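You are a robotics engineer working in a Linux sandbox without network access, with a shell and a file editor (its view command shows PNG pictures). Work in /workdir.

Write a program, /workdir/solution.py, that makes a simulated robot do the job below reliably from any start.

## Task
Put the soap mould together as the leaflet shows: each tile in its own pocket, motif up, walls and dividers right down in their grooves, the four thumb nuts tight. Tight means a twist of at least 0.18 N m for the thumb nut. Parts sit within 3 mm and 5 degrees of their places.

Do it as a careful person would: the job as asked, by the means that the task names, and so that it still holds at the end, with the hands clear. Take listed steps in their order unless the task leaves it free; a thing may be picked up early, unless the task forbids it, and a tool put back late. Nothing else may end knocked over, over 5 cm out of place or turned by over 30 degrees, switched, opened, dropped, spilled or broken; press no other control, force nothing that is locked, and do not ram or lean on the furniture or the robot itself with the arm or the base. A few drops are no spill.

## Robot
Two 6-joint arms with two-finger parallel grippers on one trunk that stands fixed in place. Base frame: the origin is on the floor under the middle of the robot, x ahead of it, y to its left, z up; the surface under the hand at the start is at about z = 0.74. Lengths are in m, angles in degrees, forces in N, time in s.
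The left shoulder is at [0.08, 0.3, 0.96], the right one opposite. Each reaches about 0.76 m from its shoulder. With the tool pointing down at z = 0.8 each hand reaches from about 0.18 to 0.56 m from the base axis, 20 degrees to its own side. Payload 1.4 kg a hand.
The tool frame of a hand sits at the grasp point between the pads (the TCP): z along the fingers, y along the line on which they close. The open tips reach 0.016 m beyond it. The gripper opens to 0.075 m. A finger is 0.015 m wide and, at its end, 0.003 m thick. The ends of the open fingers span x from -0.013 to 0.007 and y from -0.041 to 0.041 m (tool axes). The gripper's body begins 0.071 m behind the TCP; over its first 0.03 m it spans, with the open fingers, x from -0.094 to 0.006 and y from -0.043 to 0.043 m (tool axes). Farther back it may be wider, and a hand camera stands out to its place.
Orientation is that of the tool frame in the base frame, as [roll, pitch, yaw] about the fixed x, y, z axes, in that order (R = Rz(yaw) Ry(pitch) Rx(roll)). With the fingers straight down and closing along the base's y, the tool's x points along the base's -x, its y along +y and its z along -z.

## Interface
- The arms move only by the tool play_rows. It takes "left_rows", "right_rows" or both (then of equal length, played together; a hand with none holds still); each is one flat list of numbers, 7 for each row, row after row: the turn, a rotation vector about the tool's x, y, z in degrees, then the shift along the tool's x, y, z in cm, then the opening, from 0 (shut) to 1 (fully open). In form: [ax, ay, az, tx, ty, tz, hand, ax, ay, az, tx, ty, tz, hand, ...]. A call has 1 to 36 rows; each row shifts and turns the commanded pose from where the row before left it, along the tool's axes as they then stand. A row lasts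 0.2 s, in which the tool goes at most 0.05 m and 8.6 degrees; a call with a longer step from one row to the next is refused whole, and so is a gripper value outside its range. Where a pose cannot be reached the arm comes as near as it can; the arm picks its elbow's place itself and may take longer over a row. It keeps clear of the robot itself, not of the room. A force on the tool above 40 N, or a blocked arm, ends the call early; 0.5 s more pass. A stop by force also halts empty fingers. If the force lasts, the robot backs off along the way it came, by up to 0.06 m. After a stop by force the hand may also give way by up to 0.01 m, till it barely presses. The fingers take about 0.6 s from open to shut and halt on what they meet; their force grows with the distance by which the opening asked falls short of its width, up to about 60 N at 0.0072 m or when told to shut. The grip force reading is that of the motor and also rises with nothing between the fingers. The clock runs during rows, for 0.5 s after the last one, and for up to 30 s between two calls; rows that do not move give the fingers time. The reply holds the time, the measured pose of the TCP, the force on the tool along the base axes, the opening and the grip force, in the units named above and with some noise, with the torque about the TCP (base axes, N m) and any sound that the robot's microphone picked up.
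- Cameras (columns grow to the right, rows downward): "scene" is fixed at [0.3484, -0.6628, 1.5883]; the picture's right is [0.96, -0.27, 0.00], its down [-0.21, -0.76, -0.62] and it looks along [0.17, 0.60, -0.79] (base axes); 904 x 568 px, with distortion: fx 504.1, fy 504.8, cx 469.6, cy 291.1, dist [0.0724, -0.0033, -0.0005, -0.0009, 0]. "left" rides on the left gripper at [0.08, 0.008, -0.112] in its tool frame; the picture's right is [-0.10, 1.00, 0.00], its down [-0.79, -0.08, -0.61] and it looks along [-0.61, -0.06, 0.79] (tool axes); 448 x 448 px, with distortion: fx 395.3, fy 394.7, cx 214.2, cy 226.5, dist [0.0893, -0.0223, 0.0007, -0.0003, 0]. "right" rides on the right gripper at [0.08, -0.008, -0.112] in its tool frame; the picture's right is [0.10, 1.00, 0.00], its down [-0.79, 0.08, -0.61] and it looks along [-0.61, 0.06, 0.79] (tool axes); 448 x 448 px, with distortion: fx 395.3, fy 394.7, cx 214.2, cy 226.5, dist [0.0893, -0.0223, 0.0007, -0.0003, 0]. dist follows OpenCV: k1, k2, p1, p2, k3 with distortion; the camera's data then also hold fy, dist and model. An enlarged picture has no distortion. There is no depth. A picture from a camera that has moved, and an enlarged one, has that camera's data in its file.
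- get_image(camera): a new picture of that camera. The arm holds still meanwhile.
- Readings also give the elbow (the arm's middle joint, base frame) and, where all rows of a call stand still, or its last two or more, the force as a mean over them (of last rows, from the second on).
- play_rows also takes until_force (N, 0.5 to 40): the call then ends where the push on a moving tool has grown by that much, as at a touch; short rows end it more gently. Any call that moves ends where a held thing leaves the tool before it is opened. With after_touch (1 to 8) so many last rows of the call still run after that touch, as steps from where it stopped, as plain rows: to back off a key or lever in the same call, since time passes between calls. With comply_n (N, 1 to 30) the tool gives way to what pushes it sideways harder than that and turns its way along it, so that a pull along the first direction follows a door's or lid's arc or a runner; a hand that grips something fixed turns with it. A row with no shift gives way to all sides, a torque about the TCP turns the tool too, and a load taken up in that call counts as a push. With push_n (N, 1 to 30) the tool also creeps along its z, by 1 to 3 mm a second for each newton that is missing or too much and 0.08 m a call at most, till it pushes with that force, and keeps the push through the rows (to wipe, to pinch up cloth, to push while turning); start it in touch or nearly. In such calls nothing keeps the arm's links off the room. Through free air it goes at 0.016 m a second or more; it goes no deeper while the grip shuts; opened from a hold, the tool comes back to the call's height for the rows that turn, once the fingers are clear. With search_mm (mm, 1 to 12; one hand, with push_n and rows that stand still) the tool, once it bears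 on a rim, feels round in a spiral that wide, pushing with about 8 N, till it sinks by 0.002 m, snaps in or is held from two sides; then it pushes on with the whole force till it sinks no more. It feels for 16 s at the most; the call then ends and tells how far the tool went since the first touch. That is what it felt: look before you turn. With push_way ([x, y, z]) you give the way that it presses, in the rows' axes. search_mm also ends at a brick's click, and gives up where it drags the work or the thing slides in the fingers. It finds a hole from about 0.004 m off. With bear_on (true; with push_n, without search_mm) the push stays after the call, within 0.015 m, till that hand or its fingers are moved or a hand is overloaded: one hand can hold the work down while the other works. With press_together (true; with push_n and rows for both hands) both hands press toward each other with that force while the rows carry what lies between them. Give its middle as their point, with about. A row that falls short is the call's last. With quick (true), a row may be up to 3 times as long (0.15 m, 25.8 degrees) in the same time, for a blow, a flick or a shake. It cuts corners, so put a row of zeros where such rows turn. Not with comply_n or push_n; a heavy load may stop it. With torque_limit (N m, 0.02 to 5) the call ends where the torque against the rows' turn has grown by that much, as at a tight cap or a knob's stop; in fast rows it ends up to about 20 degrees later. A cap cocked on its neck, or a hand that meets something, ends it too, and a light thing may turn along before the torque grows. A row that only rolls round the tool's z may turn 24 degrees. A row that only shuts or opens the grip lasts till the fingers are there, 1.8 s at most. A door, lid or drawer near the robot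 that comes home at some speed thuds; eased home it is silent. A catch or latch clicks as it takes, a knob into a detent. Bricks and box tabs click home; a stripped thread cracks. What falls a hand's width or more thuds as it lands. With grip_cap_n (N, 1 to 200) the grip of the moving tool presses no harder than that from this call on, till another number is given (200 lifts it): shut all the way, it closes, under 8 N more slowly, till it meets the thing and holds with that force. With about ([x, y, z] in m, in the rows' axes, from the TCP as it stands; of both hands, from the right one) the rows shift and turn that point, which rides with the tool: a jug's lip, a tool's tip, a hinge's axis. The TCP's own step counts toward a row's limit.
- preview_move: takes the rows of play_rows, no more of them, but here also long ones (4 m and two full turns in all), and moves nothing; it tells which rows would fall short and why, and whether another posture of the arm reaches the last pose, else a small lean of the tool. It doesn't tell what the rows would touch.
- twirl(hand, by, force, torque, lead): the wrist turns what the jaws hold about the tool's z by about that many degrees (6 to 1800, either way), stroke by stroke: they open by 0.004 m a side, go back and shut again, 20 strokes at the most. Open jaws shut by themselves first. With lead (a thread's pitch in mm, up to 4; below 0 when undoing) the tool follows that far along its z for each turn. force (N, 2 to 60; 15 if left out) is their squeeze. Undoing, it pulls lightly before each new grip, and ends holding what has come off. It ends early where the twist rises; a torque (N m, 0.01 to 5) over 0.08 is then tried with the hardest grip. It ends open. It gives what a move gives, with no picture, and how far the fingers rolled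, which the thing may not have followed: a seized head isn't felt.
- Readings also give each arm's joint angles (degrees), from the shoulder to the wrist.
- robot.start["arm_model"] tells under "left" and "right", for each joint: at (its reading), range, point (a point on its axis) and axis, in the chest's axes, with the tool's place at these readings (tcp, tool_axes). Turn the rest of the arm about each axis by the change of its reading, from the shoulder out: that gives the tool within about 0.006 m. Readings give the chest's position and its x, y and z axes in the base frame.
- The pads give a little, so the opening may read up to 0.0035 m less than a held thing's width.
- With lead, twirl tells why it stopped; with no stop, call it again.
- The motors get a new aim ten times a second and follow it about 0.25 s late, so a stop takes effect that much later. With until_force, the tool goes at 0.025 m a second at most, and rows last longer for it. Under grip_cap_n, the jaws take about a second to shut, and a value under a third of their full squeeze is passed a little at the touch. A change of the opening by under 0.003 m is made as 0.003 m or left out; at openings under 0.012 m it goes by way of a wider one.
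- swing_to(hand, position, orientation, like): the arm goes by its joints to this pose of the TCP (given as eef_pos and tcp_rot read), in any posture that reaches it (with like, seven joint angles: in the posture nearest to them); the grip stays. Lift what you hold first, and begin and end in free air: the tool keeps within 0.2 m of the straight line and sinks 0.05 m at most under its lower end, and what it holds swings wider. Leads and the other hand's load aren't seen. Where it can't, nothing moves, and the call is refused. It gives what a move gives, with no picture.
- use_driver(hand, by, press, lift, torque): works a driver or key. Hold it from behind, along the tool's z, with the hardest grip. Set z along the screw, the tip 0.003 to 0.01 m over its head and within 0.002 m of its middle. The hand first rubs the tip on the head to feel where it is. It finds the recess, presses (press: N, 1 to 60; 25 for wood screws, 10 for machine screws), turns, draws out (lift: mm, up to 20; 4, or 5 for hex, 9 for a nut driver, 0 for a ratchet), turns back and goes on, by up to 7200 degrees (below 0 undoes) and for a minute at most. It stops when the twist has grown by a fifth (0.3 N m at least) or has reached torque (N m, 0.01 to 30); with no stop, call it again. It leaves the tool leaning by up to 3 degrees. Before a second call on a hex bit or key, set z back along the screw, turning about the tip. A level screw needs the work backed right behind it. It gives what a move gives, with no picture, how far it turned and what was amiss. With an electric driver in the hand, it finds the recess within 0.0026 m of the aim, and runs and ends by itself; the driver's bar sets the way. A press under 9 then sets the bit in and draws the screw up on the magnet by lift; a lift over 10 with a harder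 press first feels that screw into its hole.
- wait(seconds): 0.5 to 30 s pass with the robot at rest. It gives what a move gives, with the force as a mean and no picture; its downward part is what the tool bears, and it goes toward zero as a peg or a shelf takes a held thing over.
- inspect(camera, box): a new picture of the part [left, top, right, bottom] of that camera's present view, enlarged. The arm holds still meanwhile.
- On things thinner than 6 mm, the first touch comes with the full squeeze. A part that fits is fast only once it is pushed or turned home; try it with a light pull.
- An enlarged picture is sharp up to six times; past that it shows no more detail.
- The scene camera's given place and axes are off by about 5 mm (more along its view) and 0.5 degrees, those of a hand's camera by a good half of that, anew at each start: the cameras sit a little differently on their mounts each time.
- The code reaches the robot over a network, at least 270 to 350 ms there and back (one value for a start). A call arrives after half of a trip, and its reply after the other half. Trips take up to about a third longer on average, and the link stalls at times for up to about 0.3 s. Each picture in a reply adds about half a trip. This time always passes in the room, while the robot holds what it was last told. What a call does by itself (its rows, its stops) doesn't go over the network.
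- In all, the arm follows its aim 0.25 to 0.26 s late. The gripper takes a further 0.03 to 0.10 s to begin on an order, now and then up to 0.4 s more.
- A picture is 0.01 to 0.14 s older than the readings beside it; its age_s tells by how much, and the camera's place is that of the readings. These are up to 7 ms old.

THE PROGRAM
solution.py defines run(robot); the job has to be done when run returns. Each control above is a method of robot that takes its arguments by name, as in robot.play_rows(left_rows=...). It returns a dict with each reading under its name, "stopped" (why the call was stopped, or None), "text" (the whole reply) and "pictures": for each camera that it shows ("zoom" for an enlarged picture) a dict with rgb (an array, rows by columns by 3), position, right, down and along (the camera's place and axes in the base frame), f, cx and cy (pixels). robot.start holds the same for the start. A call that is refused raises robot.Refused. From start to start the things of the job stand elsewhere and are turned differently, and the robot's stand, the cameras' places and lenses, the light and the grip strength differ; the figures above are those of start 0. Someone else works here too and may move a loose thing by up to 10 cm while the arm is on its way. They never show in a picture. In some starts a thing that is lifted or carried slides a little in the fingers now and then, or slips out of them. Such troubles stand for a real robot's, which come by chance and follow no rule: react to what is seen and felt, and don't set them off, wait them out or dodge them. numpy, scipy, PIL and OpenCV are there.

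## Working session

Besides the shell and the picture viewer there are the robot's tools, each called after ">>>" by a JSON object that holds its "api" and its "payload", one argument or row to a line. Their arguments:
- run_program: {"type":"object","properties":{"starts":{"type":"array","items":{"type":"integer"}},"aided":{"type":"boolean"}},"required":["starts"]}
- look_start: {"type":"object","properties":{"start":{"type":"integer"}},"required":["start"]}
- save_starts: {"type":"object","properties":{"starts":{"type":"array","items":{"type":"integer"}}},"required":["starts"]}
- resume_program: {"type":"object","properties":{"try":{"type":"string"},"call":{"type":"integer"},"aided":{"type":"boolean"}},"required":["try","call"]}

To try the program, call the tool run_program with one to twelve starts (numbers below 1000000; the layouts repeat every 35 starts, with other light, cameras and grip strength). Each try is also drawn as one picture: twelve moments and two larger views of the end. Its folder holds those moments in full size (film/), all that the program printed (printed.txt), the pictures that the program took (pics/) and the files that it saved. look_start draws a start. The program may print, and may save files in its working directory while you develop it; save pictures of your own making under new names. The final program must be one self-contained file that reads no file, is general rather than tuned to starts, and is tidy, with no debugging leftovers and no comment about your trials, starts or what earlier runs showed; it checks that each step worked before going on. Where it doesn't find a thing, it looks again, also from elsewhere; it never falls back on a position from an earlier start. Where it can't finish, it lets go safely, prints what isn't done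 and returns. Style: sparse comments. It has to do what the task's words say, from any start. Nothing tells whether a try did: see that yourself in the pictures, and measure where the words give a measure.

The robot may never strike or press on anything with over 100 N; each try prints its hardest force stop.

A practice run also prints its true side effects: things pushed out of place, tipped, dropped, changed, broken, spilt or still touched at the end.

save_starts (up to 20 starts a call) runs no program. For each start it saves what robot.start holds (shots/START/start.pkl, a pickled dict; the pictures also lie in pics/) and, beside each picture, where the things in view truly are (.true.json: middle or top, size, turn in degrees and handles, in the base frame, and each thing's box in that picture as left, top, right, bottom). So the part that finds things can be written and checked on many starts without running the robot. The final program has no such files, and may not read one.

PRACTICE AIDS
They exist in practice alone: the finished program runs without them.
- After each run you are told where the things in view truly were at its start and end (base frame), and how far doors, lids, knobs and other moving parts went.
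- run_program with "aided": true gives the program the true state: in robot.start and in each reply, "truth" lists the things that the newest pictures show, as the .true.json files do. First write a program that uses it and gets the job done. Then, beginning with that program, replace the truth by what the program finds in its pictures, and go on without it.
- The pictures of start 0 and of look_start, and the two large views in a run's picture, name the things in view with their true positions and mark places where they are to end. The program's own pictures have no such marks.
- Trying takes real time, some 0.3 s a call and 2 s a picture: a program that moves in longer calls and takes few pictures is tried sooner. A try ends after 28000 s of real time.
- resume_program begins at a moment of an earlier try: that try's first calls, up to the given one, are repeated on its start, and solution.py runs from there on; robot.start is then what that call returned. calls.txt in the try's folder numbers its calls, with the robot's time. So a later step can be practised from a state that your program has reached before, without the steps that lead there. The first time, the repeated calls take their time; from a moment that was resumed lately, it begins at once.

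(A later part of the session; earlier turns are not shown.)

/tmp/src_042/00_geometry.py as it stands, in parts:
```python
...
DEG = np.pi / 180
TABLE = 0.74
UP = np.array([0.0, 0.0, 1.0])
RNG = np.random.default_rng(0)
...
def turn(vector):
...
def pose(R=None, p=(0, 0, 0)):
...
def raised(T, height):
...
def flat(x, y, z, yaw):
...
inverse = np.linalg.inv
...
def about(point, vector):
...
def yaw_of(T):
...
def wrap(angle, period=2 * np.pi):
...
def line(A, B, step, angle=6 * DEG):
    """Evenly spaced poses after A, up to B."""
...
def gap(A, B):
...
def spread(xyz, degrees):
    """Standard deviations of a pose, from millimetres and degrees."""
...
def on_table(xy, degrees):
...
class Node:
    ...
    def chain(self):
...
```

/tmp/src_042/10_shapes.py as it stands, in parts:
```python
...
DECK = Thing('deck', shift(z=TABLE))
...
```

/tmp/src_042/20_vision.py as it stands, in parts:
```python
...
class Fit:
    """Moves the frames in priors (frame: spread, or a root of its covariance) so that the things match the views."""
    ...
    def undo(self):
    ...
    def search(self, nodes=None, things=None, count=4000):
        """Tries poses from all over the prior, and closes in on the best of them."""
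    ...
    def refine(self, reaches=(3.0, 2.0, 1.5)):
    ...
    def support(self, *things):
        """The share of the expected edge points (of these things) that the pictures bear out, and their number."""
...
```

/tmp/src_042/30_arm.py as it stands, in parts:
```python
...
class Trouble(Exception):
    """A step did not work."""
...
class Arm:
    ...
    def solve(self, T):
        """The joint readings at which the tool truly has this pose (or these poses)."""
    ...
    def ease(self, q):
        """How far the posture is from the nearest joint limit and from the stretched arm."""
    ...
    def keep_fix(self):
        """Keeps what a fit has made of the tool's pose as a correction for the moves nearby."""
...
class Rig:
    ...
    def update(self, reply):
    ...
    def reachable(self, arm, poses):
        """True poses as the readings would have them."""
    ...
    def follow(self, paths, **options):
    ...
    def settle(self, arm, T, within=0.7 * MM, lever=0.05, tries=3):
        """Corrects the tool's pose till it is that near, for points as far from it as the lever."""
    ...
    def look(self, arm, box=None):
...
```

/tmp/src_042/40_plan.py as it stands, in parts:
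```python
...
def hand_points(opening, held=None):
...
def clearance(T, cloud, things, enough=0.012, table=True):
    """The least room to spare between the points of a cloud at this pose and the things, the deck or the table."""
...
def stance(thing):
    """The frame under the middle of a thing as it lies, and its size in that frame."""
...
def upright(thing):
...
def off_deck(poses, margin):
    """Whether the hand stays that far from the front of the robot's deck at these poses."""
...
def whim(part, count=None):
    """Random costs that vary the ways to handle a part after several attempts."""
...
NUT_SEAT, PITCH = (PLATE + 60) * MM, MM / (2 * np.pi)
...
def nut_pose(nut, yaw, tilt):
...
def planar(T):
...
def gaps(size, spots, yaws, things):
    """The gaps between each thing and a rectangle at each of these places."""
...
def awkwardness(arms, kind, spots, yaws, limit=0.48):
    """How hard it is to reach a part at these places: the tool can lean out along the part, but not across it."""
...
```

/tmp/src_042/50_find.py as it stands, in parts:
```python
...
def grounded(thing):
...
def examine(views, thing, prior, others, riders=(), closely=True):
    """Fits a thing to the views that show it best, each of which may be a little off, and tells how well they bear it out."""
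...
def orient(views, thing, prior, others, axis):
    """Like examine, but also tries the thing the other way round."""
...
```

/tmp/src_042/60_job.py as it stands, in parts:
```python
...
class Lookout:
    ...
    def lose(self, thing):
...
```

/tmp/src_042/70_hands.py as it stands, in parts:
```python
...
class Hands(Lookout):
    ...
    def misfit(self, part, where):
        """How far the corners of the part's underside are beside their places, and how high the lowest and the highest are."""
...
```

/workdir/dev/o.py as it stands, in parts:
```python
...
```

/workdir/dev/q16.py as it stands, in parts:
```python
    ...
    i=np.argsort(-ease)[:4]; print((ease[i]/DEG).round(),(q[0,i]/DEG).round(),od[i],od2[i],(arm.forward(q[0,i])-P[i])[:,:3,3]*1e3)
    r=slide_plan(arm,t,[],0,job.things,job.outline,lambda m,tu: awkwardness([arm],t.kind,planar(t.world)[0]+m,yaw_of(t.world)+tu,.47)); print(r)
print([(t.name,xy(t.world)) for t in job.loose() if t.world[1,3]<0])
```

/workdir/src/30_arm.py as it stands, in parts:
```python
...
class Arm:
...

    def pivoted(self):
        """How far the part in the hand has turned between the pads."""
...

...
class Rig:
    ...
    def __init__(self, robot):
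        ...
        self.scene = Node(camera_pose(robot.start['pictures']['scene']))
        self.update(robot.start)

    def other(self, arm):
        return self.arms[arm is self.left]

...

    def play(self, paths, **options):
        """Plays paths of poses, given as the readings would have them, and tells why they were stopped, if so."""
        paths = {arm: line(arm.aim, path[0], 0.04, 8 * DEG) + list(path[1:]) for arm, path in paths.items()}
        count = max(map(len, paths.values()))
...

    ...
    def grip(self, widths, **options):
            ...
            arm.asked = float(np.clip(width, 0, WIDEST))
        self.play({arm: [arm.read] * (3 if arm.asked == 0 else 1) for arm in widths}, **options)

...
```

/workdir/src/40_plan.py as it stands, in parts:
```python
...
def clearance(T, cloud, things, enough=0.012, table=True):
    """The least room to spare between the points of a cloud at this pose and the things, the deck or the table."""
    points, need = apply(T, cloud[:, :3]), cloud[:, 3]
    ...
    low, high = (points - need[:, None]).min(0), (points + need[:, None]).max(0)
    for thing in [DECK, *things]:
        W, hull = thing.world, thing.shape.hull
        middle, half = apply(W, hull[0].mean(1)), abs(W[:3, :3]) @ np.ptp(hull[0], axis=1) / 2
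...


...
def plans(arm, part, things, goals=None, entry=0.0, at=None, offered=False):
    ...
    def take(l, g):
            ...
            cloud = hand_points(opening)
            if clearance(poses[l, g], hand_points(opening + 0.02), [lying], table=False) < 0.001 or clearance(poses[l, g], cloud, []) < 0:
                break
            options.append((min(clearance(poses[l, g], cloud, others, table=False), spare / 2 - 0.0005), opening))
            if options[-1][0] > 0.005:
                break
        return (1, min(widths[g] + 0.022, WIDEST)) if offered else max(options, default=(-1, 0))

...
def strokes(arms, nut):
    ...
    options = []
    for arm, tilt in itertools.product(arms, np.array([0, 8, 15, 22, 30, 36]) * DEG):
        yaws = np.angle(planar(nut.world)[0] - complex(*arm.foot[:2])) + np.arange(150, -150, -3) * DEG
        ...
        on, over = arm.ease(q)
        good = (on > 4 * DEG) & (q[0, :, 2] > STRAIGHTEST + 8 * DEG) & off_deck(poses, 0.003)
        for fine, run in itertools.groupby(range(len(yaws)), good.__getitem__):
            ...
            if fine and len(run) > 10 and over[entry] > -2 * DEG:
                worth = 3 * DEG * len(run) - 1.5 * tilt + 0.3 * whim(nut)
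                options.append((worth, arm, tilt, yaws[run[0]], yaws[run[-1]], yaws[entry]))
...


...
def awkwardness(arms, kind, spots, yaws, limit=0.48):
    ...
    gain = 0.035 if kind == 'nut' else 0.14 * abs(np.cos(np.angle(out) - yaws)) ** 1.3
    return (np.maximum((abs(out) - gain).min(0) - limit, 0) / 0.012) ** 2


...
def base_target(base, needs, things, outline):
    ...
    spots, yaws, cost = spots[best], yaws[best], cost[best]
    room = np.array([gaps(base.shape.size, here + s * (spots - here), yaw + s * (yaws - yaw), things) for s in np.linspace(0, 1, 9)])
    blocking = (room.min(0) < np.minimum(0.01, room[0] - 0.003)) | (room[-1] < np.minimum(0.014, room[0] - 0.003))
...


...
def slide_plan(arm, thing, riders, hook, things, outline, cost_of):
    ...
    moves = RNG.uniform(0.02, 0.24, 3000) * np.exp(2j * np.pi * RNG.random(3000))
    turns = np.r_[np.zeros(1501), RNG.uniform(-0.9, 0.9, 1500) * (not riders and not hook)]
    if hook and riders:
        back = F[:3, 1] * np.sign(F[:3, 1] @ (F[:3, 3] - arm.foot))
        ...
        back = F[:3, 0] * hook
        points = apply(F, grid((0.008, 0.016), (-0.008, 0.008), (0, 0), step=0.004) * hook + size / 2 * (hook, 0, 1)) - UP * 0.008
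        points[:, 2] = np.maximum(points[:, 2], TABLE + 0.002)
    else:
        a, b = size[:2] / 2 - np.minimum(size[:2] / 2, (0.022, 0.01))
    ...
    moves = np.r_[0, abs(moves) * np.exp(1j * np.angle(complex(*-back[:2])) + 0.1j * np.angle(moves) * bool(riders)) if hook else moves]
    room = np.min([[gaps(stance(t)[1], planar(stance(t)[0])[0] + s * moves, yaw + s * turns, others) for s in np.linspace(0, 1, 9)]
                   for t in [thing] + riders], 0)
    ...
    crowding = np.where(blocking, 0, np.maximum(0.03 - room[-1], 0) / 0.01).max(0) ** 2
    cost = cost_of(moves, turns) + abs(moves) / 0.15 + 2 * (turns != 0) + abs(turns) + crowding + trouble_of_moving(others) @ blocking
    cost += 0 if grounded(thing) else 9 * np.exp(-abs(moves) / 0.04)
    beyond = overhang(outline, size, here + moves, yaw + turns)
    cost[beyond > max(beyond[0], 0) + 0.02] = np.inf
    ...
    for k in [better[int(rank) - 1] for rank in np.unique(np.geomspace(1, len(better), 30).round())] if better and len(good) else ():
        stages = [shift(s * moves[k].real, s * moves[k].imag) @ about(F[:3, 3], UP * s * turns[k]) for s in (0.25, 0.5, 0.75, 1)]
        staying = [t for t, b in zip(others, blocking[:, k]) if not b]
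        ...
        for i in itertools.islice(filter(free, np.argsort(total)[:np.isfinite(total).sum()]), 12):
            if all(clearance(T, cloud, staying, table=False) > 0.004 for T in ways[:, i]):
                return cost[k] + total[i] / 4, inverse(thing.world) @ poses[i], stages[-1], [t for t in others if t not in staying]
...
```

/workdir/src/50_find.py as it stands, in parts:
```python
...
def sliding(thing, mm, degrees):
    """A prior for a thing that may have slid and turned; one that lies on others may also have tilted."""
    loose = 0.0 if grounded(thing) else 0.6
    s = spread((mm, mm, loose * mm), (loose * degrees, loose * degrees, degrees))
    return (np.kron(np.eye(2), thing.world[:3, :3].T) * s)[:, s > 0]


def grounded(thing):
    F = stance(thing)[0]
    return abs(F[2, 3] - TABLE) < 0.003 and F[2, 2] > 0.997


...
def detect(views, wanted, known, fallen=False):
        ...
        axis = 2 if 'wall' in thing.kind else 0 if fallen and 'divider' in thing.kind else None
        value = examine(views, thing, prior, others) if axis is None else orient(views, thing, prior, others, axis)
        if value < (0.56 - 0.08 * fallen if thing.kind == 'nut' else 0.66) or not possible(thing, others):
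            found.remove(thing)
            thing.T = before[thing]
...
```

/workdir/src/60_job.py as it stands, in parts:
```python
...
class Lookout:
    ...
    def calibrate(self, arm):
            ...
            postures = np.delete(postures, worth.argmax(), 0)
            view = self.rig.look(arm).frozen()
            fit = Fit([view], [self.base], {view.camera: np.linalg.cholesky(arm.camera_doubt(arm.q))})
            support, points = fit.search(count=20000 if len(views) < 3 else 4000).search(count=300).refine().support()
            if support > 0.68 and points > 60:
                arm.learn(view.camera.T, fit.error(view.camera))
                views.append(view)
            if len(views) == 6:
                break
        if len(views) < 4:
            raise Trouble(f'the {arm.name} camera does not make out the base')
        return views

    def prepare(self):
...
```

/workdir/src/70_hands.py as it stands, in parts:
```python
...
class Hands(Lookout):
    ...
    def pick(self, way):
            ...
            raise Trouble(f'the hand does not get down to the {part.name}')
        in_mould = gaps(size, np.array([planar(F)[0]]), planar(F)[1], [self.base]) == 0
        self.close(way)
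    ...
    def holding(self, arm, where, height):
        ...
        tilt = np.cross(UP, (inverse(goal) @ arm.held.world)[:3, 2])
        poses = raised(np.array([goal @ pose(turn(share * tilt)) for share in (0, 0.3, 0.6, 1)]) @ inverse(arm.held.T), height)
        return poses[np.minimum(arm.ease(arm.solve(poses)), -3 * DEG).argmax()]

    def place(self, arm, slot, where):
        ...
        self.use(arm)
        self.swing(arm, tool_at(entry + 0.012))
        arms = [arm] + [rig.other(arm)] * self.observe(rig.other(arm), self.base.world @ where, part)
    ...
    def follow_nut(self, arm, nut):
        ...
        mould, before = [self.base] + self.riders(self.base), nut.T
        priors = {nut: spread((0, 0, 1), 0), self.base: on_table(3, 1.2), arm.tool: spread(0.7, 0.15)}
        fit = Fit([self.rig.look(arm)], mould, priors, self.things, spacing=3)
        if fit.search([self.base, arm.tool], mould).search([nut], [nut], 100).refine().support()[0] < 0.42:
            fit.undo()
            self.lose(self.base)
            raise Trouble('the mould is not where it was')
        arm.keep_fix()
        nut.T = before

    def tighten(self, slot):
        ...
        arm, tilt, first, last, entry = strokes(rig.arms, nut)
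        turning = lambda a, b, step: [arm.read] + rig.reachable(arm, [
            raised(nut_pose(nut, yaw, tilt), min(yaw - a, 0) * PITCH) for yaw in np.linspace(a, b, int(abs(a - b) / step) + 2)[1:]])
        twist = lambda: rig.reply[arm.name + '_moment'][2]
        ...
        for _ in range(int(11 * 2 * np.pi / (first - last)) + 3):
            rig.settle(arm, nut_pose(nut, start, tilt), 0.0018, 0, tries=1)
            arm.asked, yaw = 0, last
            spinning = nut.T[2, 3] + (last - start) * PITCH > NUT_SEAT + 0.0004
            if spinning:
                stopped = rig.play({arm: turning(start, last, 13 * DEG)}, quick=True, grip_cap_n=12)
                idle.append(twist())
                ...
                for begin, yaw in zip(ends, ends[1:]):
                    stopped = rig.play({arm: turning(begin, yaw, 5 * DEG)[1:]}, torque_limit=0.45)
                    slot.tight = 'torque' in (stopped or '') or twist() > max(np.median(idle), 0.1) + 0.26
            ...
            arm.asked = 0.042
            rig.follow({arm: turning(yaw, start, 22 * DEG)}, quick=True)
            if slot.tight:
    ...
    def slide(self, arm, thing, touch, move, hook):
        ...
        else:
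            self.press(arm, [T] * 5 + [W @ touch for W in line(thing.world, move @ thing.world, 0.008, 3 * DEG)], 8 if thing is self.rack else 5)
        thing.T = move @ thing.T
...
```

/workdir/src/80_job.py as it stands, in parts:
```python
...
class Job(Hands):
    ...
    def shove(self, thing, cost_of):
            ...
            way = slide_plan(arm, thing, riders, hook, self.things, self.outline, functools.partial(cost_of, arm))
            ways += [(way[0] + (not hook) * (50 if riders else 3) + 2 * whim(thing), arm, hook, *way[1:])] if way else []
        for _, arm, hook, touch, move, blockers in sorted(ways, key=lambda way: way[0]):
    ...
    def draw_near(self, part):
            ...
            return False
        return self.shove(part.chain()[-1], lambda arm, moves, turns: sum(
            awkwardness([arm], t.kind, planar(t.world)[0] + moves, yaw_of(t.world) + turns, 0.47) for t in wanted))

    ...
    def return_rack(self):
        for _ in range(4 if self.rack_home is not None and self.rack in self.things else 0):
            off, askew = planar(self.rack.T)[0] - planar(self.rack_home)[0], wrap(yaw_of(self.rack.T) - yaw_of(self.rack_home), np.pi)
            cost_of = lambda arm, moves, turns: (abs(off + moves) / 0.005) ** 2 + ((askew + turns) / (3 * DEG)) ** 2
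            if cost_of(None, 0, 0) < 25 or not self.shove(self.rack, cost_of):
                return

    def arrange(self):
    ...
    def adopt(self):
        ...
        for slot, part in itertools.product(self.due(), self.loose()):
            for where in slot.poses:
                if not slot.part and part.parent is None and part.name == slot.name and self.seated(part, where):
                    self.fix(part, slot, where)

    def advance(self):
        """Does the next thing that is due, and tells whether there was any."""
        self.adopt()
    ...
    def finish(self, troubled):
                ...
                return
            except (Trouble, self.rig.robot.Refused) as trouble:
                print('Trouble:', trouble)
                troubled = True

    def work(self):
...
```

```bash
cd /workdir && cat > /tmp/e1.py <<'EOF'
from ed import sub
# 1 deck only with the table
sub('40', '''    """The least room to spare between the points of a cloud at this pose and the things, the deck or the table."""''',
 '''    """The least room to spare between the points of a cloud at this pose and the things, and the table and the robot's deck."""''')
sub('40', "    for thing in [DECK, *things]:\n        W, hull", "    for thing in [DECK] * table + things:\n        W, hull")
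sub('40', '''            if clearance(poses[l, g], hand_points(opening + 0.02), [lying], table=False) < 0.001 or clearance(poses[l, g], cloud, []) < 0:
                break
            options.append((min(clearance(poses[l, g], cloud, others, table=False), spare / 2 - 0.0005), opening))
            if options[-1][0] > 0.005:
                break
''', '''            if clearance(poses[l, g], hand_points(opening + 0.02), [lying], table=False) < 0.001:
                break
            if clearance(poses[l, g], cloud, []) > 0:
                options.append((min(clearance(poses[l, g], cloud, others, table=False), spare / 2 - 0.0005), opening))
                if options[-1][0] > 0.005:
                    break
''')
sub('40', "clearance(T, cloud, staying, table=False) > 0.004", "clearance(T, cloud, [DECK, *staying], table=False) > 0.004")
sub('40', "    return (np.maximum((abs(out) - gain).min(0) - limit, 0) / 0.012) ** 2",
          "    return (np.maximum((abs(out) - gain).min(0) - limit, 0) / 0.012) ** 2 + (np.maximum(0.3 - spots.real, 0) / 0.015) ** 2")
# 2 slides
sub('80', "(50 if riders else 3)", "(50 if riders else 10)")
sub('80', '''        return self.shove(part.chain()[-1], lambda arm, moves, turns: sum(
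            awkwardness([arm], t.kind, planar(t.world)[0] + moves, yaw_of(t.world) + turns, 0.47) for t in wanted))''',
'''        reach = 0.47 if part.parent or grounded(part) else 0.62
        return self.shove(part.chain()[-1], lambda arm, moves: sum(
            awkwardness([arm], t.kind, planar(t.world)[0] + moves, yaw_of(t.world), reach) for t in wanted))''')
sub('80', '''        for _ in range(4 if self.rack_home is not None and self.rack in self.things else 0):
            off, askew = planar(self.rack.T)[0] - planar(self.rack_home)[0], wrap(yaw_of(self.rack.T) - yaw_of(self.rack_home), np.pi)
            cost_of = lambda arm, moves, turns: (abs(off + moves) / 0.005) ** 2 + ((askew + turns) / (3 * DEG)) ** 2
            if cost_of(None, 0, 0) < 25 or not self.shove(self.rack, cost_of):
                return
''', '''        while self.rack_home is not None and self.rack in self.things and self.rack.handled < 12:
            off = planar(self.rack.T)[0] - planar(self.rack_home)[0]
            if abs(off) < 0.03 or not self.shove(self.rack, lambda arm, moves: (abs(off + moves) / 0.005) ** 2):
                return
''')
sub('40', "    turns = np.r_[np.zeros(1501), RNG.uniform(-0.9, 0.9, 1500) * (not riders and not hook)]\n", "")
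sub('40', "planar(stance(t)[0])[0] + s * moves, yaw + s * turns, others)", "planar(stance(t)[0])[0] + s * moves, yaw, others)")
sub('40', "cost_of(moves, turns) + abs(moves) / 0.15 + 2 * (turns != 0) + abs(turns) + crowding", "cost_of(moves) + abs(moves) / 0.15 + crowding")
sub('40', "here + moves, yaw + turns)", "here + moves, yaw)")
sub('40', " @ about(F[:3, 3], UP * s * turns[k]) for s in", " for s in")
sub('40', "+ size / 2 * (hook, 0, 1)) - UP * 0.008\n", "+ size / 2 * (hook, 0, 1))\n        points = np.vstack([points - UP * depth for depth in (0.008, 0.011)])\n")
sub('70', "[W @ touch for W in line(thing.world, move @ thing.world, 0.008, 3 * DEG)]", "line(T, move @ T, 0.008)")
# 3 snap
sub('50', '''    loose = 0.0 if grounded(thing) else 0.6
''', '''    loose = 0.0 if lay_flat(thing) else 0.6
''')
sub('50', '''    return abs(F[2, 3] - TABLE) < 0.003 and F[2, 2] > 0.997
''', '''    return F[2, 3] < TABLE + 0.003 and F[2, 2] > 0.997


def lay_flat(thing):
    """Puts a thing that is all but on the table right on it, and tells whether it is."""
    F = stance(thing)[0]
    if grounded(thing):
        thing.T = flat(*F[:2, 3], TABLE, yaw_of(F)) @ inverse(F) @ thing.T
    return grounded(thing)
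''')
sub('50', '''        value = examine(views, thing, prior, others) if axis is None else orient(views, thing, prior, others, axis)
''', '''        value = examine(views, thing, prior, others) if axis is None else orient(views, thing, prior, others, axis)
        lay_flat(thing)
''')
# 4
sub('70', "in_mould = gaps(size, np.array([planar(F)[0]]), planar(F)[1], [self.base]) == 0", "in_mould = not gaps(size, np.array([planar(F)[0]]), planar(F)[1], [self.base]).any()")
sub('80', '''            except (Trouble, self.rig.robot.Refused) as trouble:
                print('Trouble:', trouble)
                troubled = True
''', '''            except Exception as trouble:
                print('Trouble:', trouble)
                troubled = True
''')
sub('80', '''            except (Trouble, self.rig.robot.Refused) as trouble:
                print('Trouble:', trouble)
                progress''', '''            except Exception as trouble:
                print('Trouble:', trouble)
                progress''')
# 5 tighten
sub('30', '''    def play(self, paths, **options):
        """Plays paths of poses, given as the readings would have them, and tells why they were stopped, if so."""
''', '''    def play(self, paths, onward=False, **options):
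        """Plays paths of poses, given as the readings would have them, and tells why they were stopped, if so.

        A path makes up for the error that the last one left, unless it goes onward from where that one aimed."""
        for arm in paths if onward else ():
            arm.aim = arm.aimed
''')
sub('30', "        self.update(robot.start)\n", "        self.update(robot.start)\n        for arm in self.arms:\n            arm.aimed = arm.read\n")
sub('30', "self.play({arm: [arm.read] * (3 if arm.asked == 0 else 1) for arm in widths}, **options)", "self.play({arm: [arm.aimed] * (3 if arm.asked == 0 else 1) for arm in widths}, True, **options)")
sub('70', '''lambda a, b, step: [arm.read] + rig.reachable(arm, [
            raised(nut_pose(nut, yaw, tilt), min(yaw - a, 0) * PITCH) for yaw in np.linspace(a, b, int(abs(a - b) / step) + 2)[1:]])''',
'''lambda a, b, step: rig.reachable(arm, [
            raised(nut_pose(nut, yaw, tilt), min(yaw - a, 0) * PITCH) for yaw in np.linspace(a, b, int(abs(a - b) / step) + 2)])''')
sub('70', '''            rig.settle(arm, nut_pose(nut, start, tilt), 0.0018, 0, tries=1)
''', '''            rig.settle(arm, nut_pose(nut, start, tilt), 0.0018, 0, tries=1)
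            rig.settle(arm, nut_pose(nut, start, tilt), 0.0035, 0, tries=1)
            if gap(arm.tool.T, nut_pose(nut, start, tilt))[0] > 0.006:
                raise Trouble('the fingers do not get round the nut')
''')
sub('70', "rig.play({arm: turning(begin, yaw, 5 * DEG)[1:]}, torque_limit=0.45)", "rig.play({arm: turning(begin, yaw, 5 * DEG)[1:]}, True, torque_limit=0.45)")
sub('70', "rig.follow({arm: turning(yaw, start, 22 * DEG)}, quick=True)", "rig.follow({arm: turning(yaw, start, 22 * DEG)}, onward=True, quick=True)")
sub('70', '''        priors = {nut: spread((0, 0, 1), 0), self.base: on_table(3, 1.2), arm.tool: spread(0.7, 0.15)}
        fit = Fit([self.rig.look(arm)], mould, priors, self.things, spacing=3)
        if fit.search([self.base, arm.tool], mould).search([nut], [nut], 100).refine().support()[0] < 0.42:
            fit.undo()
            self.lose(self.base)
            raise Trouble('the mould is not where it was')
        arm.keep_fix()
        nut.T = before
''', '''        view = self.rig.look(arm)
        for k in (1, 3):
            priors = {nut: spread((0, 0, 1), 0), self.base: on_table(3 * k, 1.2 * k), arm.tool: spread(0.7, 0.15)}
            fit = Fit([view], mould, priors, self.things, spacing=3)
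            if fit.search([self.base, arm.tool], mould, 4000 * k).search([nut], [nut], 100).refine().support()[0] > 0.41 + 0.01 * k * k:
                arm.keep_fix()
                nut.T = before
                return
            fit.undo()
        self.lose(self.base)
        raise Trouble('the mould is not where it was')
''')
sub('40', "    for arm, tilt in itertools.product(arms, np.array([0, 8, 15, 22, 30, 36]) * DEG):", "    for arm, tilt, bend in itertools.product(arms, np.array([0, 8, 15, 22, 30, 36]) * DEG, (8 * DEG, 14 * DEG)):")
sub('40', "STRAIGHTEST + 8 * DEG) & off_deck(poses, 0.003)", "STRAIGHTEST + bend) & off_deck(poses, 0.003)")
sub('40', "worth = 3 * DEG * len(run) - 1.5 * tilt + 0.3 * whim(nut)", "worth = 3 * DEG * len(run) - 1.5 * tilt + 6 * bend + 0.3 * whim(nut)")
sub('80', '''            for where in slot.poses:
                if not slot.part and part.parent is None and part.name == slot.name and self.seated(part, where):
                    self.fix(part, slot, where)
''', '''            for where in slot.poses:
                if not slot.part and part.parent is None and part.name == slot.name:
                    aside, low, _ = self.misfit(part, where)
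                    if self.seated(part, where) or part.kind == 'nut' and upright(part) and aside < 0.009 and low < 0.006:
                        self.fix(part, slot, where)
''')
# 6
sub('30', '''    def pivoted(self):''', '''    def first_reached(self, poses):
        return poses[np.minimum(self.ease(self.solve(poses)), -3 * DEG).argmax()]

    def pivoted(self):''')
sub('70', '''        poses = raised(np.array([goal @ pose(turn(share * tilt)) for share in (0, 0.3, 0.6, 1)]) @ inverse(arm.held.T), height)
        return poses[np.minimum(arm.ease(arm.solve(poses)), -3 * DEG).argmax()]
''', '''        return arm.first_reached([raised(goal @ pose(turn(share * tilt)) @ inverse(arm.held.T), height) for share in (0, 0.3, 0.6, 1)])
''')
sub('70', "self.swing(arm, tool_at(entry + 0.012))", "self.swing(arm, arm.first_reached([tool_at(entry + height) for height in (0.012, 0.008, 0.005)]))")
EOF
PYTHONPATH=dev python /tmp/e1.py && grep -n "def search" -A22 src/20_vision.py; grep -n "clearance(" src/*.py | grep -v "def " | cut -c1-170; cat dev/mock.py dev/mocks.sh; grep -n handled src/*.py | cut -c1-120
```

```text
211:    def search(self, nodes=None, things=None, count=4000):
212-        """Tries poses from all over the prior, and closes in on the best of them."""
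213-        nodes = nodes or list(self.priors)
214-        self.collect(things, [view for view in self.views if {*nodes} & {*view.camera.chain()}] if len(nodes) == 1 else None)
215-        if not self.edges:
216-            return self
217-        free = np.zeros(len(self.x), bool)
218-        for node in nodes:
219-            free[self.slices[node]] = True
220-        J = np.vstack([e.locate(self.priors).jacobian.reshape(-1, len(free)) for e in self.edges])[:, free]
221-        power, axes = np.linalg.eigh(2 * J.T @ J / len(J))
222-        reach = np.sqrt(np.maximum(power, 1e-9))
223-        tries = RNG.normal(size=(count, free.sum())) * 1.2 @ axes.T - self.x[free]
224-        tries[0] = 0
225-        for blur, keep in ((4.0, 60), (4.0, 40), (2.0, 25), (2.0, 15), (1.0, 8), (1.0, 1))[2 * (reach.max() < 5):]:
226-            steps = np.zeros((len(tries), len(free)))
227-            steps[:, free] = tries
228-            value = sum(e.score(steps, blur) for e in self.edges) - 0.5 * ((self.x + steps) ** 2).sum(1)
229-            best, open_ = [], np.ones(len(tries), bool)
230-            while open_.any() and len(best) < keep:
231-                best.append(tries[np.where(open_, value, -np.inf).argmax()])
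232-                open_ &= np.linalg.norm((tries - best[-1]) @ axes * reach, axis=1) > 0.5 * blur
233-            jitter = RNG.normal(size=(len(best), 1500 // len(best), free.sum())) * np.minimum(0.45 * blur / reach, 0.6)
src/40_plan.py:138:    rooms, best = [clearance(T, cloud, things) for T in ends], (np.inf, None)
src/40_plan.py:152:                cost = max(cost, least + (20 if arm.held else 80) * (wanted - clearance(T, cloud, things, 0.015)))
src/40_plan.py:279:            if clearance(poses[l, g], hand_points(opening + 0.02), [lying], table=False) < 0.001:
src/40_plan.py:281:            if clearance(poses[l, g], cloud, []) > 0:
src/40_plan.py:282:                options.append((min(clearance(poses[l, g], cloud, others, table=False), spare / 2 - 0.0005), opening))
src/40_plan.py:290:        return 1 if goals is None else clearance(ends[k, g], cloud, others, table=False) * (clearance(ends[k, g], cloud, []) > -0.0005)
src/40_plan.py:326:        if min(clearance(shift(z=9) @ take.grasp, hand_points(w), [Thing(t.kind, shift(z=9) @ t.T) for t in hand])
src/40_plan.py:332:                    clearance(meetings[i] @ a.grasp, hand_points(a.opening), things + b.arm.limbs(b.arm.solve(meetings[i] @ b.grasp))) > 0.01
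src/40_plan.py:465:            if cost[i] < np.inf and all(clearance(T, hand_points(0.026), things + [Thing('base', B)]) > 0.002 for T, B in zip(poses[:, i], path)):
src/40_plan.py:534:    free = functools.lru_cache(None)(lambda i: clearance(raised(poses[i], 0.003), cloud, things) > (0.003 if hook else 0.001))
src/40_plan.py:545:            if all(clearance(T, cloud, [DECK, *staying], table=False) > 0.004 for T in ways[:, i]):
src/50_find.py:202:    return grounded(thing) or clearance(raised(thing.world, -0.005), PART_POINTS[thing.kind], others, table=False) < 0
src/60_job.py:295:            if value > best[0] and clearance(arm.truly(postures[i]), cloud, things, 0.03) >= 0.025:
src/80_job.py:103:            cost += [max(0.002 - clearance(T, hand_points(arm.width + 0.004), self.around(part), table=False), 0) / 0.0005 for T in poses]
from core import *
import os
from layouts import things as tt
class R:
    class Refused(Exception): pass
    def __init__(s,n): s.start=pickle.load(open(f'/workdir/shots/{n}/start.pkl','rb'))
def xy(T): return '(%.2f,%.2f,%.0f)'%(T[0,3],T[1,3],yaw_of(T)/DEG)
class Mock(Job):
    def setup(s,n):
        T=truth_things(tt(n)); s.log=[]
        for t in [s.base,s.rack]+s.parts:
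            u=[u for u in T if u.name==t.name]
            if u and t.kind!='nut':
                T.remove(u[0]); t.T=u[0].T; s.things.append(t)
                if 'divider' in t.kind: t.attach(s.rack)
        rng=np.random.default_rng(n); x0=min(footprint(t).real.min() for t in s.things)
        for t in s.lost():
            for k in range(999):
                c=complex(rng.uniform(max(x0,.23),x0+.1+k*3e-4),rng.uniform(-.1-k*1e-3,.15) if t.kind=='nut' else rng.uniform(-.5,-.1))
                if gaps(t.shape.size,np.array([c]),0,s.things).min()>.018: break
            t.T=flat(c.real,c.imag,TABLE,0); s.things.append(t)
        s.outline,s.rack_home=border(s.things),s.rack.T
    def pick(s,w):
        w.part.handled+=1; w.arm.tool.T=w.pick(); w.part.attach(w.arm.tool); w.part.T=inverse(w.grasp); w.arm.held,w.arm.width,w.arm.tries,w.arm.way=w.part,w.width-.001,0,w; s.c=w.cost
    def put_down(s,arm,goal,blindly=False):
        p=arm.held; arm.held=None; p.parent=None; p.T=goal; s.log.append(f'PUT {p.name}{xy(goal)}:{s.c:.0f}')
    def place(s,arm,slot,where):
        p=arm.held; arm.held=None; p.parent=s.base; p.T=where.copy(); slot.part=p; s.log.append(f'{p.name[0]}{arm.name[0].upper()}{s.c:.0f}')
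    def hand_over(s,g,t,W): s.pick(t); s.log.append('HANDOVER '+t.part.name)
    def tighten(s,slot):
        arm,tilt,a,b,_=strokes(s.rig.arms,slot.part); slot.tight=True; s.log[-1]+='/%.0f'%((a-b)/DEG)
    def slide(s,arm,thing,touch,move,hook):
        s.log.append(f'SLIDE {thing.name}{int(hook)}{(((move@thing.T)-thing.T)[:2,3]*100).round().astype(int).tolist()}r{yaw_of(move)/DEG:.0f}t%.0f'%(np.arccos(-touch[2,2])/DEG)); thing.T=move@thing.T
    def drag_base(s,target):
        studs=[np.r_[sl.poses[0][:2,3],.062] for sl in s.steps[-1]]
        for share in (1,.6,.3):
            goal=between(s.base.world,target,share)
            if base_drag(s.rig.arms,s.base,goal,studs,s.around(s.base,*s.riders(s.base))): break
        else: raise Trouble('no drag '+xy(s.base.T)+xy(target))
        s.log.append(f'BASE{xy(s.base.T)}>{xy(goal)}'+('' if share==1 else str(share))); s.base.T=goal
    def search(s): pass
if __name__=='__main__':
  for n in list(map(int,sys.argv[1:])) or range(35):
    n%=35
    j=Mock(R(n)); j.setup(n); t0=time.time(); ok='OK'
    bad=0
    for i in range(120):
        try:
            if not j.advance(): break
        except Trouble as e:
            bad+=1; j.log.append('!'+str(e)[:40])
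            if bad>5: ok='FAIL'; pickle.dump([(t.kind,t.name,t.world) for t in j.things],open(f'/tmp/fail{n}.pkl','wb')); break
    else: ok='LOOP'
    print(n,ok,'%.0fs'%(time.time()-t0),' '.join(j.log)[-int(os.environ.get('W',420)):],'rack %.0f'%(gap(j.rack.T,j.rack_home)[0]*1e3),flush=True)
#!/bin/bash
cd /workdir/dev; (W=2000 python mock.py $1 > /tmp/m1.txt 2>&1 & W=2000 python mock.py $2 > /tmp/m2.txt 2>&1; wait)
cat /tmp/m1.txt /tmp/m2.txt | python -c "
import sys,re
n=0
for l in sys.stdin:
    w=l.split(); n+=1
    if w[1]!='OK' or '!' in l or int(w[-1])>25 or l.count('PUT')>7: print(w[0],w[1],w[2],'PUT',l.count('PUT'),'BASE',l.count('BASE'),re.findall(r'![a-z ]*',l)[:2],w[-1])
print(n,'runs')"
src/10_shapes.py:172:        self.tint = self.handled = self.fallen = 0
src/40_plan.py:236:    return RNG.random(count) * np.clip(part.handled - 2, 0, 4)
src/70_hands.py:69:        part.handled += 1
src/70_hands.py:202:        nut.handled += 1
src/70_hands.py:250:        thing.handled += 1
src/80_job.py:76:        while self.rack_home is not None and self.rack in self.things and self.rack.handled < 12:
```

```bash
cd /workdir && cat >> dev/main.py <<'EOF'
def print(*a,**k):
    if len(a)==2 and isinstance(a[1],Exception) and not isinstance(a[1],Trouble): builtins.print('CRASH',traceback.format_exc())
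    builtins.print(*a,**k)
EOF
cat dev/core.py dev/ck.py dev/build.py; sed -i 's/lambda m,tu/lambda m/; s/yaw_of(t.world)+tu/yaw_of(t.world)/' dev/q12.py dev/q16.py; python dev/build.py dev/debug.py dev/main.py dev/o.py; cd dev; python q12.py; python q16.py | cut -c1-200; cd ..; time bash dev/mocks.sh "$(seq 0 2 34)" "$(seq 1 2 33)"
```

```text
import sys,pickle,time,glob,json; sys.path.insert(0,'/workdir/dev')
for _f in sorted(glob.glob('/workdir/src/*.py')): exec(compile(open(_f).read(),_f,'exec'))
from sheet import sheet
np.set_printoptions(precision=3,suppress=True,linewidth=170)
def overlay(view,edges,k=1):
    im=view.rgb[...,::-1].copy(); im[view.free==0]=im[view.free==0]//2+np.uint8([40,0,0])
    im=cv2.resize(im,None,fx=k,fy=k,interpolation=cv2.INTER_CUBIC)
    for e in edges:
        if e.view is not view or not len(e.owner): continue
        if not hasattr(e,'clear'): e.locate({}).measure(1.5)
        for u,c,o in zip(e.uv,e.clear,e.offset):
            x,y=np.round((u+.5)*k-.5).astype(int)
            im[max(y,0):max(y+2,0),max(x,0):max(x+2,0)]=(255,0,255) if c>.2 and abs(o)<1 else (255,255,0)
    return im
def truth_things(truth,rack=True):
    out=[]
    for t in truth:
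        n=t['name']; kind={'mould base':'base','clamp bar':'bar','thumb nut':'nut'}.get(n,'tile' if 'tile' in n else n)
        out.append(Thing(kind,flat(*t['centre'][:2],t['foot_top_z'][0],(t['yaw']+90*(kind=='tile'))*DEG),n.split()[0] if kind=='tile' else kind))
    D=[t for t in out if 'divider' in t.kind]
    if rack and len(D)==3:
        T=D[0].T.copy(); T[:3,3]=np.mean([d.T[:3,3] for d in D],0)-(0,0,.006); out.append(Thing('rack',T))
    return out
def tw(T): return to_twist(T)*[1e3,1e3,1e3,57.3,57.3,57.3]
from core import *
exec(open('/workdir/dev/debug.py').read().replace('Fit.refine=refine','').replace('Rig.play=play',''))
def ck(run,start,n): return restore(f'/workdir/runs/{run}_start{start}/ck/{n}.pkl',None)
def xy(T): return '(%.3f,%.3f,%.3f,%.0f)'%(T[0,3],T[1,3],T[2,3],yaw_of(T)/DEG)
import glob,sys
def source(extra=()):
    return ''.join(open(f).read() for f in sorted(glob.glob('/workdir/src/*.py')))+''.join('\n'+open(f).read() for f in extra)
if __name__=='__main__':
    open('/workdir/solution.py','w').write(source(sys.argv[1:]).rstrip()+'\n')
1 (np.float64(13.165677273031145), array([-0.01, -0.04,  0.  ]), array([[ 0.08,  0.05, -1.  ],
       [ 0.54,  0.37,  0.78]]), []) 0.7542169094085693
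-1 (np.float64(12.739495029877654), array([0.02, 0.13, 0.  ]), array([[ 0.04, -0.01, -1.  ],
       [ 0.52,  0.2 ,  0.78]]), ['nut']) 0.7406578063964844
0 (np.float64(1.3700075480079792), array([ 0.12, -0.08,  0.  ]), array([[ 0.25, -0.01, -0.97],
       [ 0.51,  0.27,  0.8 ]]), []) 0.6470828056335449
slide left (0.551,0.285,0.759,81) [[ 0.26  0.04 -0.97]
 [ 0.52  0.27  0.79]] [0.13 0.06 0.  ] 0.0 0
3.9977452754974365
[0.01 0.02 0.74]
purple (0.255,-0.185,0.740,87) ease ok 109 deck 147 109 all 72 <core.Plan object at 0x7fcf6cf57ed0>
[44. 44. 44. 44.] [[ 48.  31. 129.  34. 104. -38.]
 [ 49.  32. 127.  35. 104. -37.]
 [ 48.  28. 129.  32. 101. -38.]
 [ 50.  32. 125.  36. 103. -36.]] [ True  True  True  True] [ True  True  True  True] [[-5.31 -8.2   1.14]
 [-5.46 -7.99  1.15]
 [-5.21 -8.13  1.57]
 [-5.61 -7.79  1.17]]
(np.float64(0.33310765669074865), array([[-0.23,  0.97,  0.  , -0.  ],
       [ 0.97,  0.23, -0.  , -0.  ],
       [-0.  ,  0.  , -1.  ,  0.03],
       [ 0.  ,  0.  ,  0.  ,  1.  ]]), array([[ 1.  ,  0.  ,  0.  ,  0.05],
       [ 0.  ,  1.  ,  0.  , -0.02],
       [ 0.  ,  0.  ,  1.  ,  0.  ],
       [ 0.  ,  0.  ,  0.  ,  1.  ]]), [])
blue (0.241,-0.339,0.740,71) ease ok 126 deck 15 10 all 10 <core.Plan object at 0x7fcf68fb3680>
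[30. 30. 29. 28.] [[ 20.  26. 143.  25. 112. -50.]
 [-56.  26. 143.  24.  73.  49.]
 [ 18.  26. 144.  24. 112. -52.]
 [-54.  25. 145.  23.  73.  51.]] [ True False  True False] [ True False  True False] [[ -3.39 -14.59   1.41]
 [-16.25 -26.53  -5.09]
 [ -3.38 -14.96   1.61]
 [-15.91 -26.47  -5.13]]
(np.float64(0.40817309771537014), array([[ 0.3 ,  0.95, -0.  , -0.01],
       [ 0.95, -0.3 , -0.  ,  0.  ],
       [-0.  ,  0.  , -1.  ,  0.03],
       [ 0.  ,  0.  ,  0.  ,  1.  ]]), array([[1.  , 0.  , 0.  , 0.06],
       [0.  , 1.  , 0.  , 0.01],
       [0.  , 0.  , 1.  , 0.  ],
       [0.  , 0.  , 0.  , 1.  ]]), [])
[('purple', '(0.255,-0.185,0.740,87)'), ('blue', '(0.241,-0.339,0.740,71)'), ('bar', '(0.510,-0.315,0.740,94)'), ('bar', '(0.649,-0.267,0.740,115)'), ('nut', '(0.415,-0.267,0.740,-52)')]
21 FAIL 26s PUT 5 BASE 1 ['!no hand can bring the bar to its place ', '!no hand can bring the bar to its place '] 3
35 runs
real	4m13.737s
user	7m1.228s
sys	0m27.117s
```

```bash
cd /workdir && sed -i 's/(50 if riders else 10)/(50 if riders else 15)/' src/80_job.py && grep "^21 " /tmp/m2.txt | cut -c1-700; cd dev; python - <<'EOF'
from core import *
for k,n,W in pickle.load(open('/tmp/fail21.pkl','rb')):
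    if W[2,3]<0.745: print(n,W[:3,3].round(3),round(yaw_of(W)/DEG))
EOF
grep -n "SLIDE bar" /tmp/m1.txt /tmp/m2.txt | grep -o "^[^ ]* \|SLIDE bar[^ ]* [^ ]*" | tr '\n' ' '
```

```text
21 FAIL 26s PUT nut(0.52,0.46,43):0 PUT nut(0.49,-0.43,-28):0 PUT nut(0.45,0.51,35):0 PUT nut(0.56,0.42,-23):1 BASE(0.54,0.04,-91)>(0.47,0.01,-88) yR2 oR2 pR4 tR3 pR2 bR2 lL0 lL7 eL2 eL0 PUT nut(0.41,0.46,21):0 SLIDE rack1[-15, 0]r0t14 lL0 cL1 cL1 SLIDE rack0[15, 0]r0t12 bR6 SLIDE bar0[-6, 4]r0t50 SLIDE bar0[-6, 5]r0t30 !no hand can bring the bar to its place !no hand can bring the bar to its place !no hand can bring the bar to its place !no hand can bring the bar to its place !no hand can bring the bar to its place !no hand can bring the bar to its place rack 3
base [0.466 0.007 0.74 ] -88
rack [0.648 0.337 0.74 ] -94
bar [0.627 0.165 0.74 ] -111
nut [0.521 0.461 0.74 ] 43
nut [ 0.487 -0.432  0.74 ] -28
nut [0.447 0.509 0.74 ] 35
nut [0.413 0.458 0.74 ] 21
/tmp/m1.txt:1:0  SLIDE bar0[-12, -18]r0t27 /tmp/m1.txt:2:2  SLIDE bar0[-13, -6]r0t21 /tmp/m1.txt:5:8  SLIDE bar0[-6, 2]r0t6 /tmp/m1.txt:6:10  SLIDE bar0[-7, -1]r0t11 /tmp/m1.txt:8:14  SLIDE bar0[-7, 1]r0t17 /tmp/m1.txt:9:16  SLIDE bar0[-9, 0]r0t21 /tmp/m1.txt:10:18  SLIDE bar0[-10, -21]r0t49 SLIDE bar0[-4, -7]r0t9 /tmp/m1.txt:11:20  SLIDE bar0[-11, 0]r0t21 SLIDE bar0[-19, -4]r0t32 /tmp/m1.txt:12:22  SLIDE bar0[-10, -2]r0t16 /tmp/m1.txt:14:26  SLIDE bar0[-7, 0]r0t9 SLIDE bar0[-12, 0]r0t28 /tmp/m1.txt:15:28  SLIDE bar0[-14, -4]r0t24 /tmp/m1.txt:16:30  SLIDE bar0[-7, -21]r0t17 /tmp/m1.txt:17:32  SLIDE bar0[-8, 1]r0t11 SLIDE bar0[-17, -3]r0t29 /tmp/m2.txt:1:1  SLIDE bar0[-12, -10]r0t20 /tmp/m2.txt:2:3  SLIDE bar0[-8, 1]r0t8 /tmp/m2.txt:5:9  SLIDE bar0[-18, 5]r0t33 /tmp/m2.txt:6:11  SLIDE bar0[-10, -4]r0t24 SLIDE bar0[-9, -22]r0t36 SLIDE bar0[-5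, -2]r0t4 /tmp/m2.txt:7:13  SLIDE bar0[-13, -4]r0t20 /tmp/m2.txt:8:15  SLIDE bar0[-5, 2]r0t4 SLIDE bar0[-14, -2]r0t23 /tmp/m2.txt:9:17  SLIDE bar0[-10, 2]r0t26 /tmp/m2.txt:10:19  SLIDE bar0[-18, 6]r0t47 /tmp/m2.txt:11:21  SLIDE bar0[-6, 4]r0t50 SLIDE bar0[-6, 5]r0t30 /tmp/m2.txt:12:23  SLIDE bar0[-11, 4]r0t28 /tmp/m2.txt:13:25  SLIDE bar0[-19, -14]r0t50 /tmp/m2.txt:15:29  SLIDE bar0[-11, -21]r0t36 /tmp/m2.txt:16:31  SLIDE bar0[-6, 0]r0t7 SLIDE bar0[-24, 0]r0t52 /tmp/m2.txt:17:33  SLIDE bar0[-11, -8]r0t18 
```

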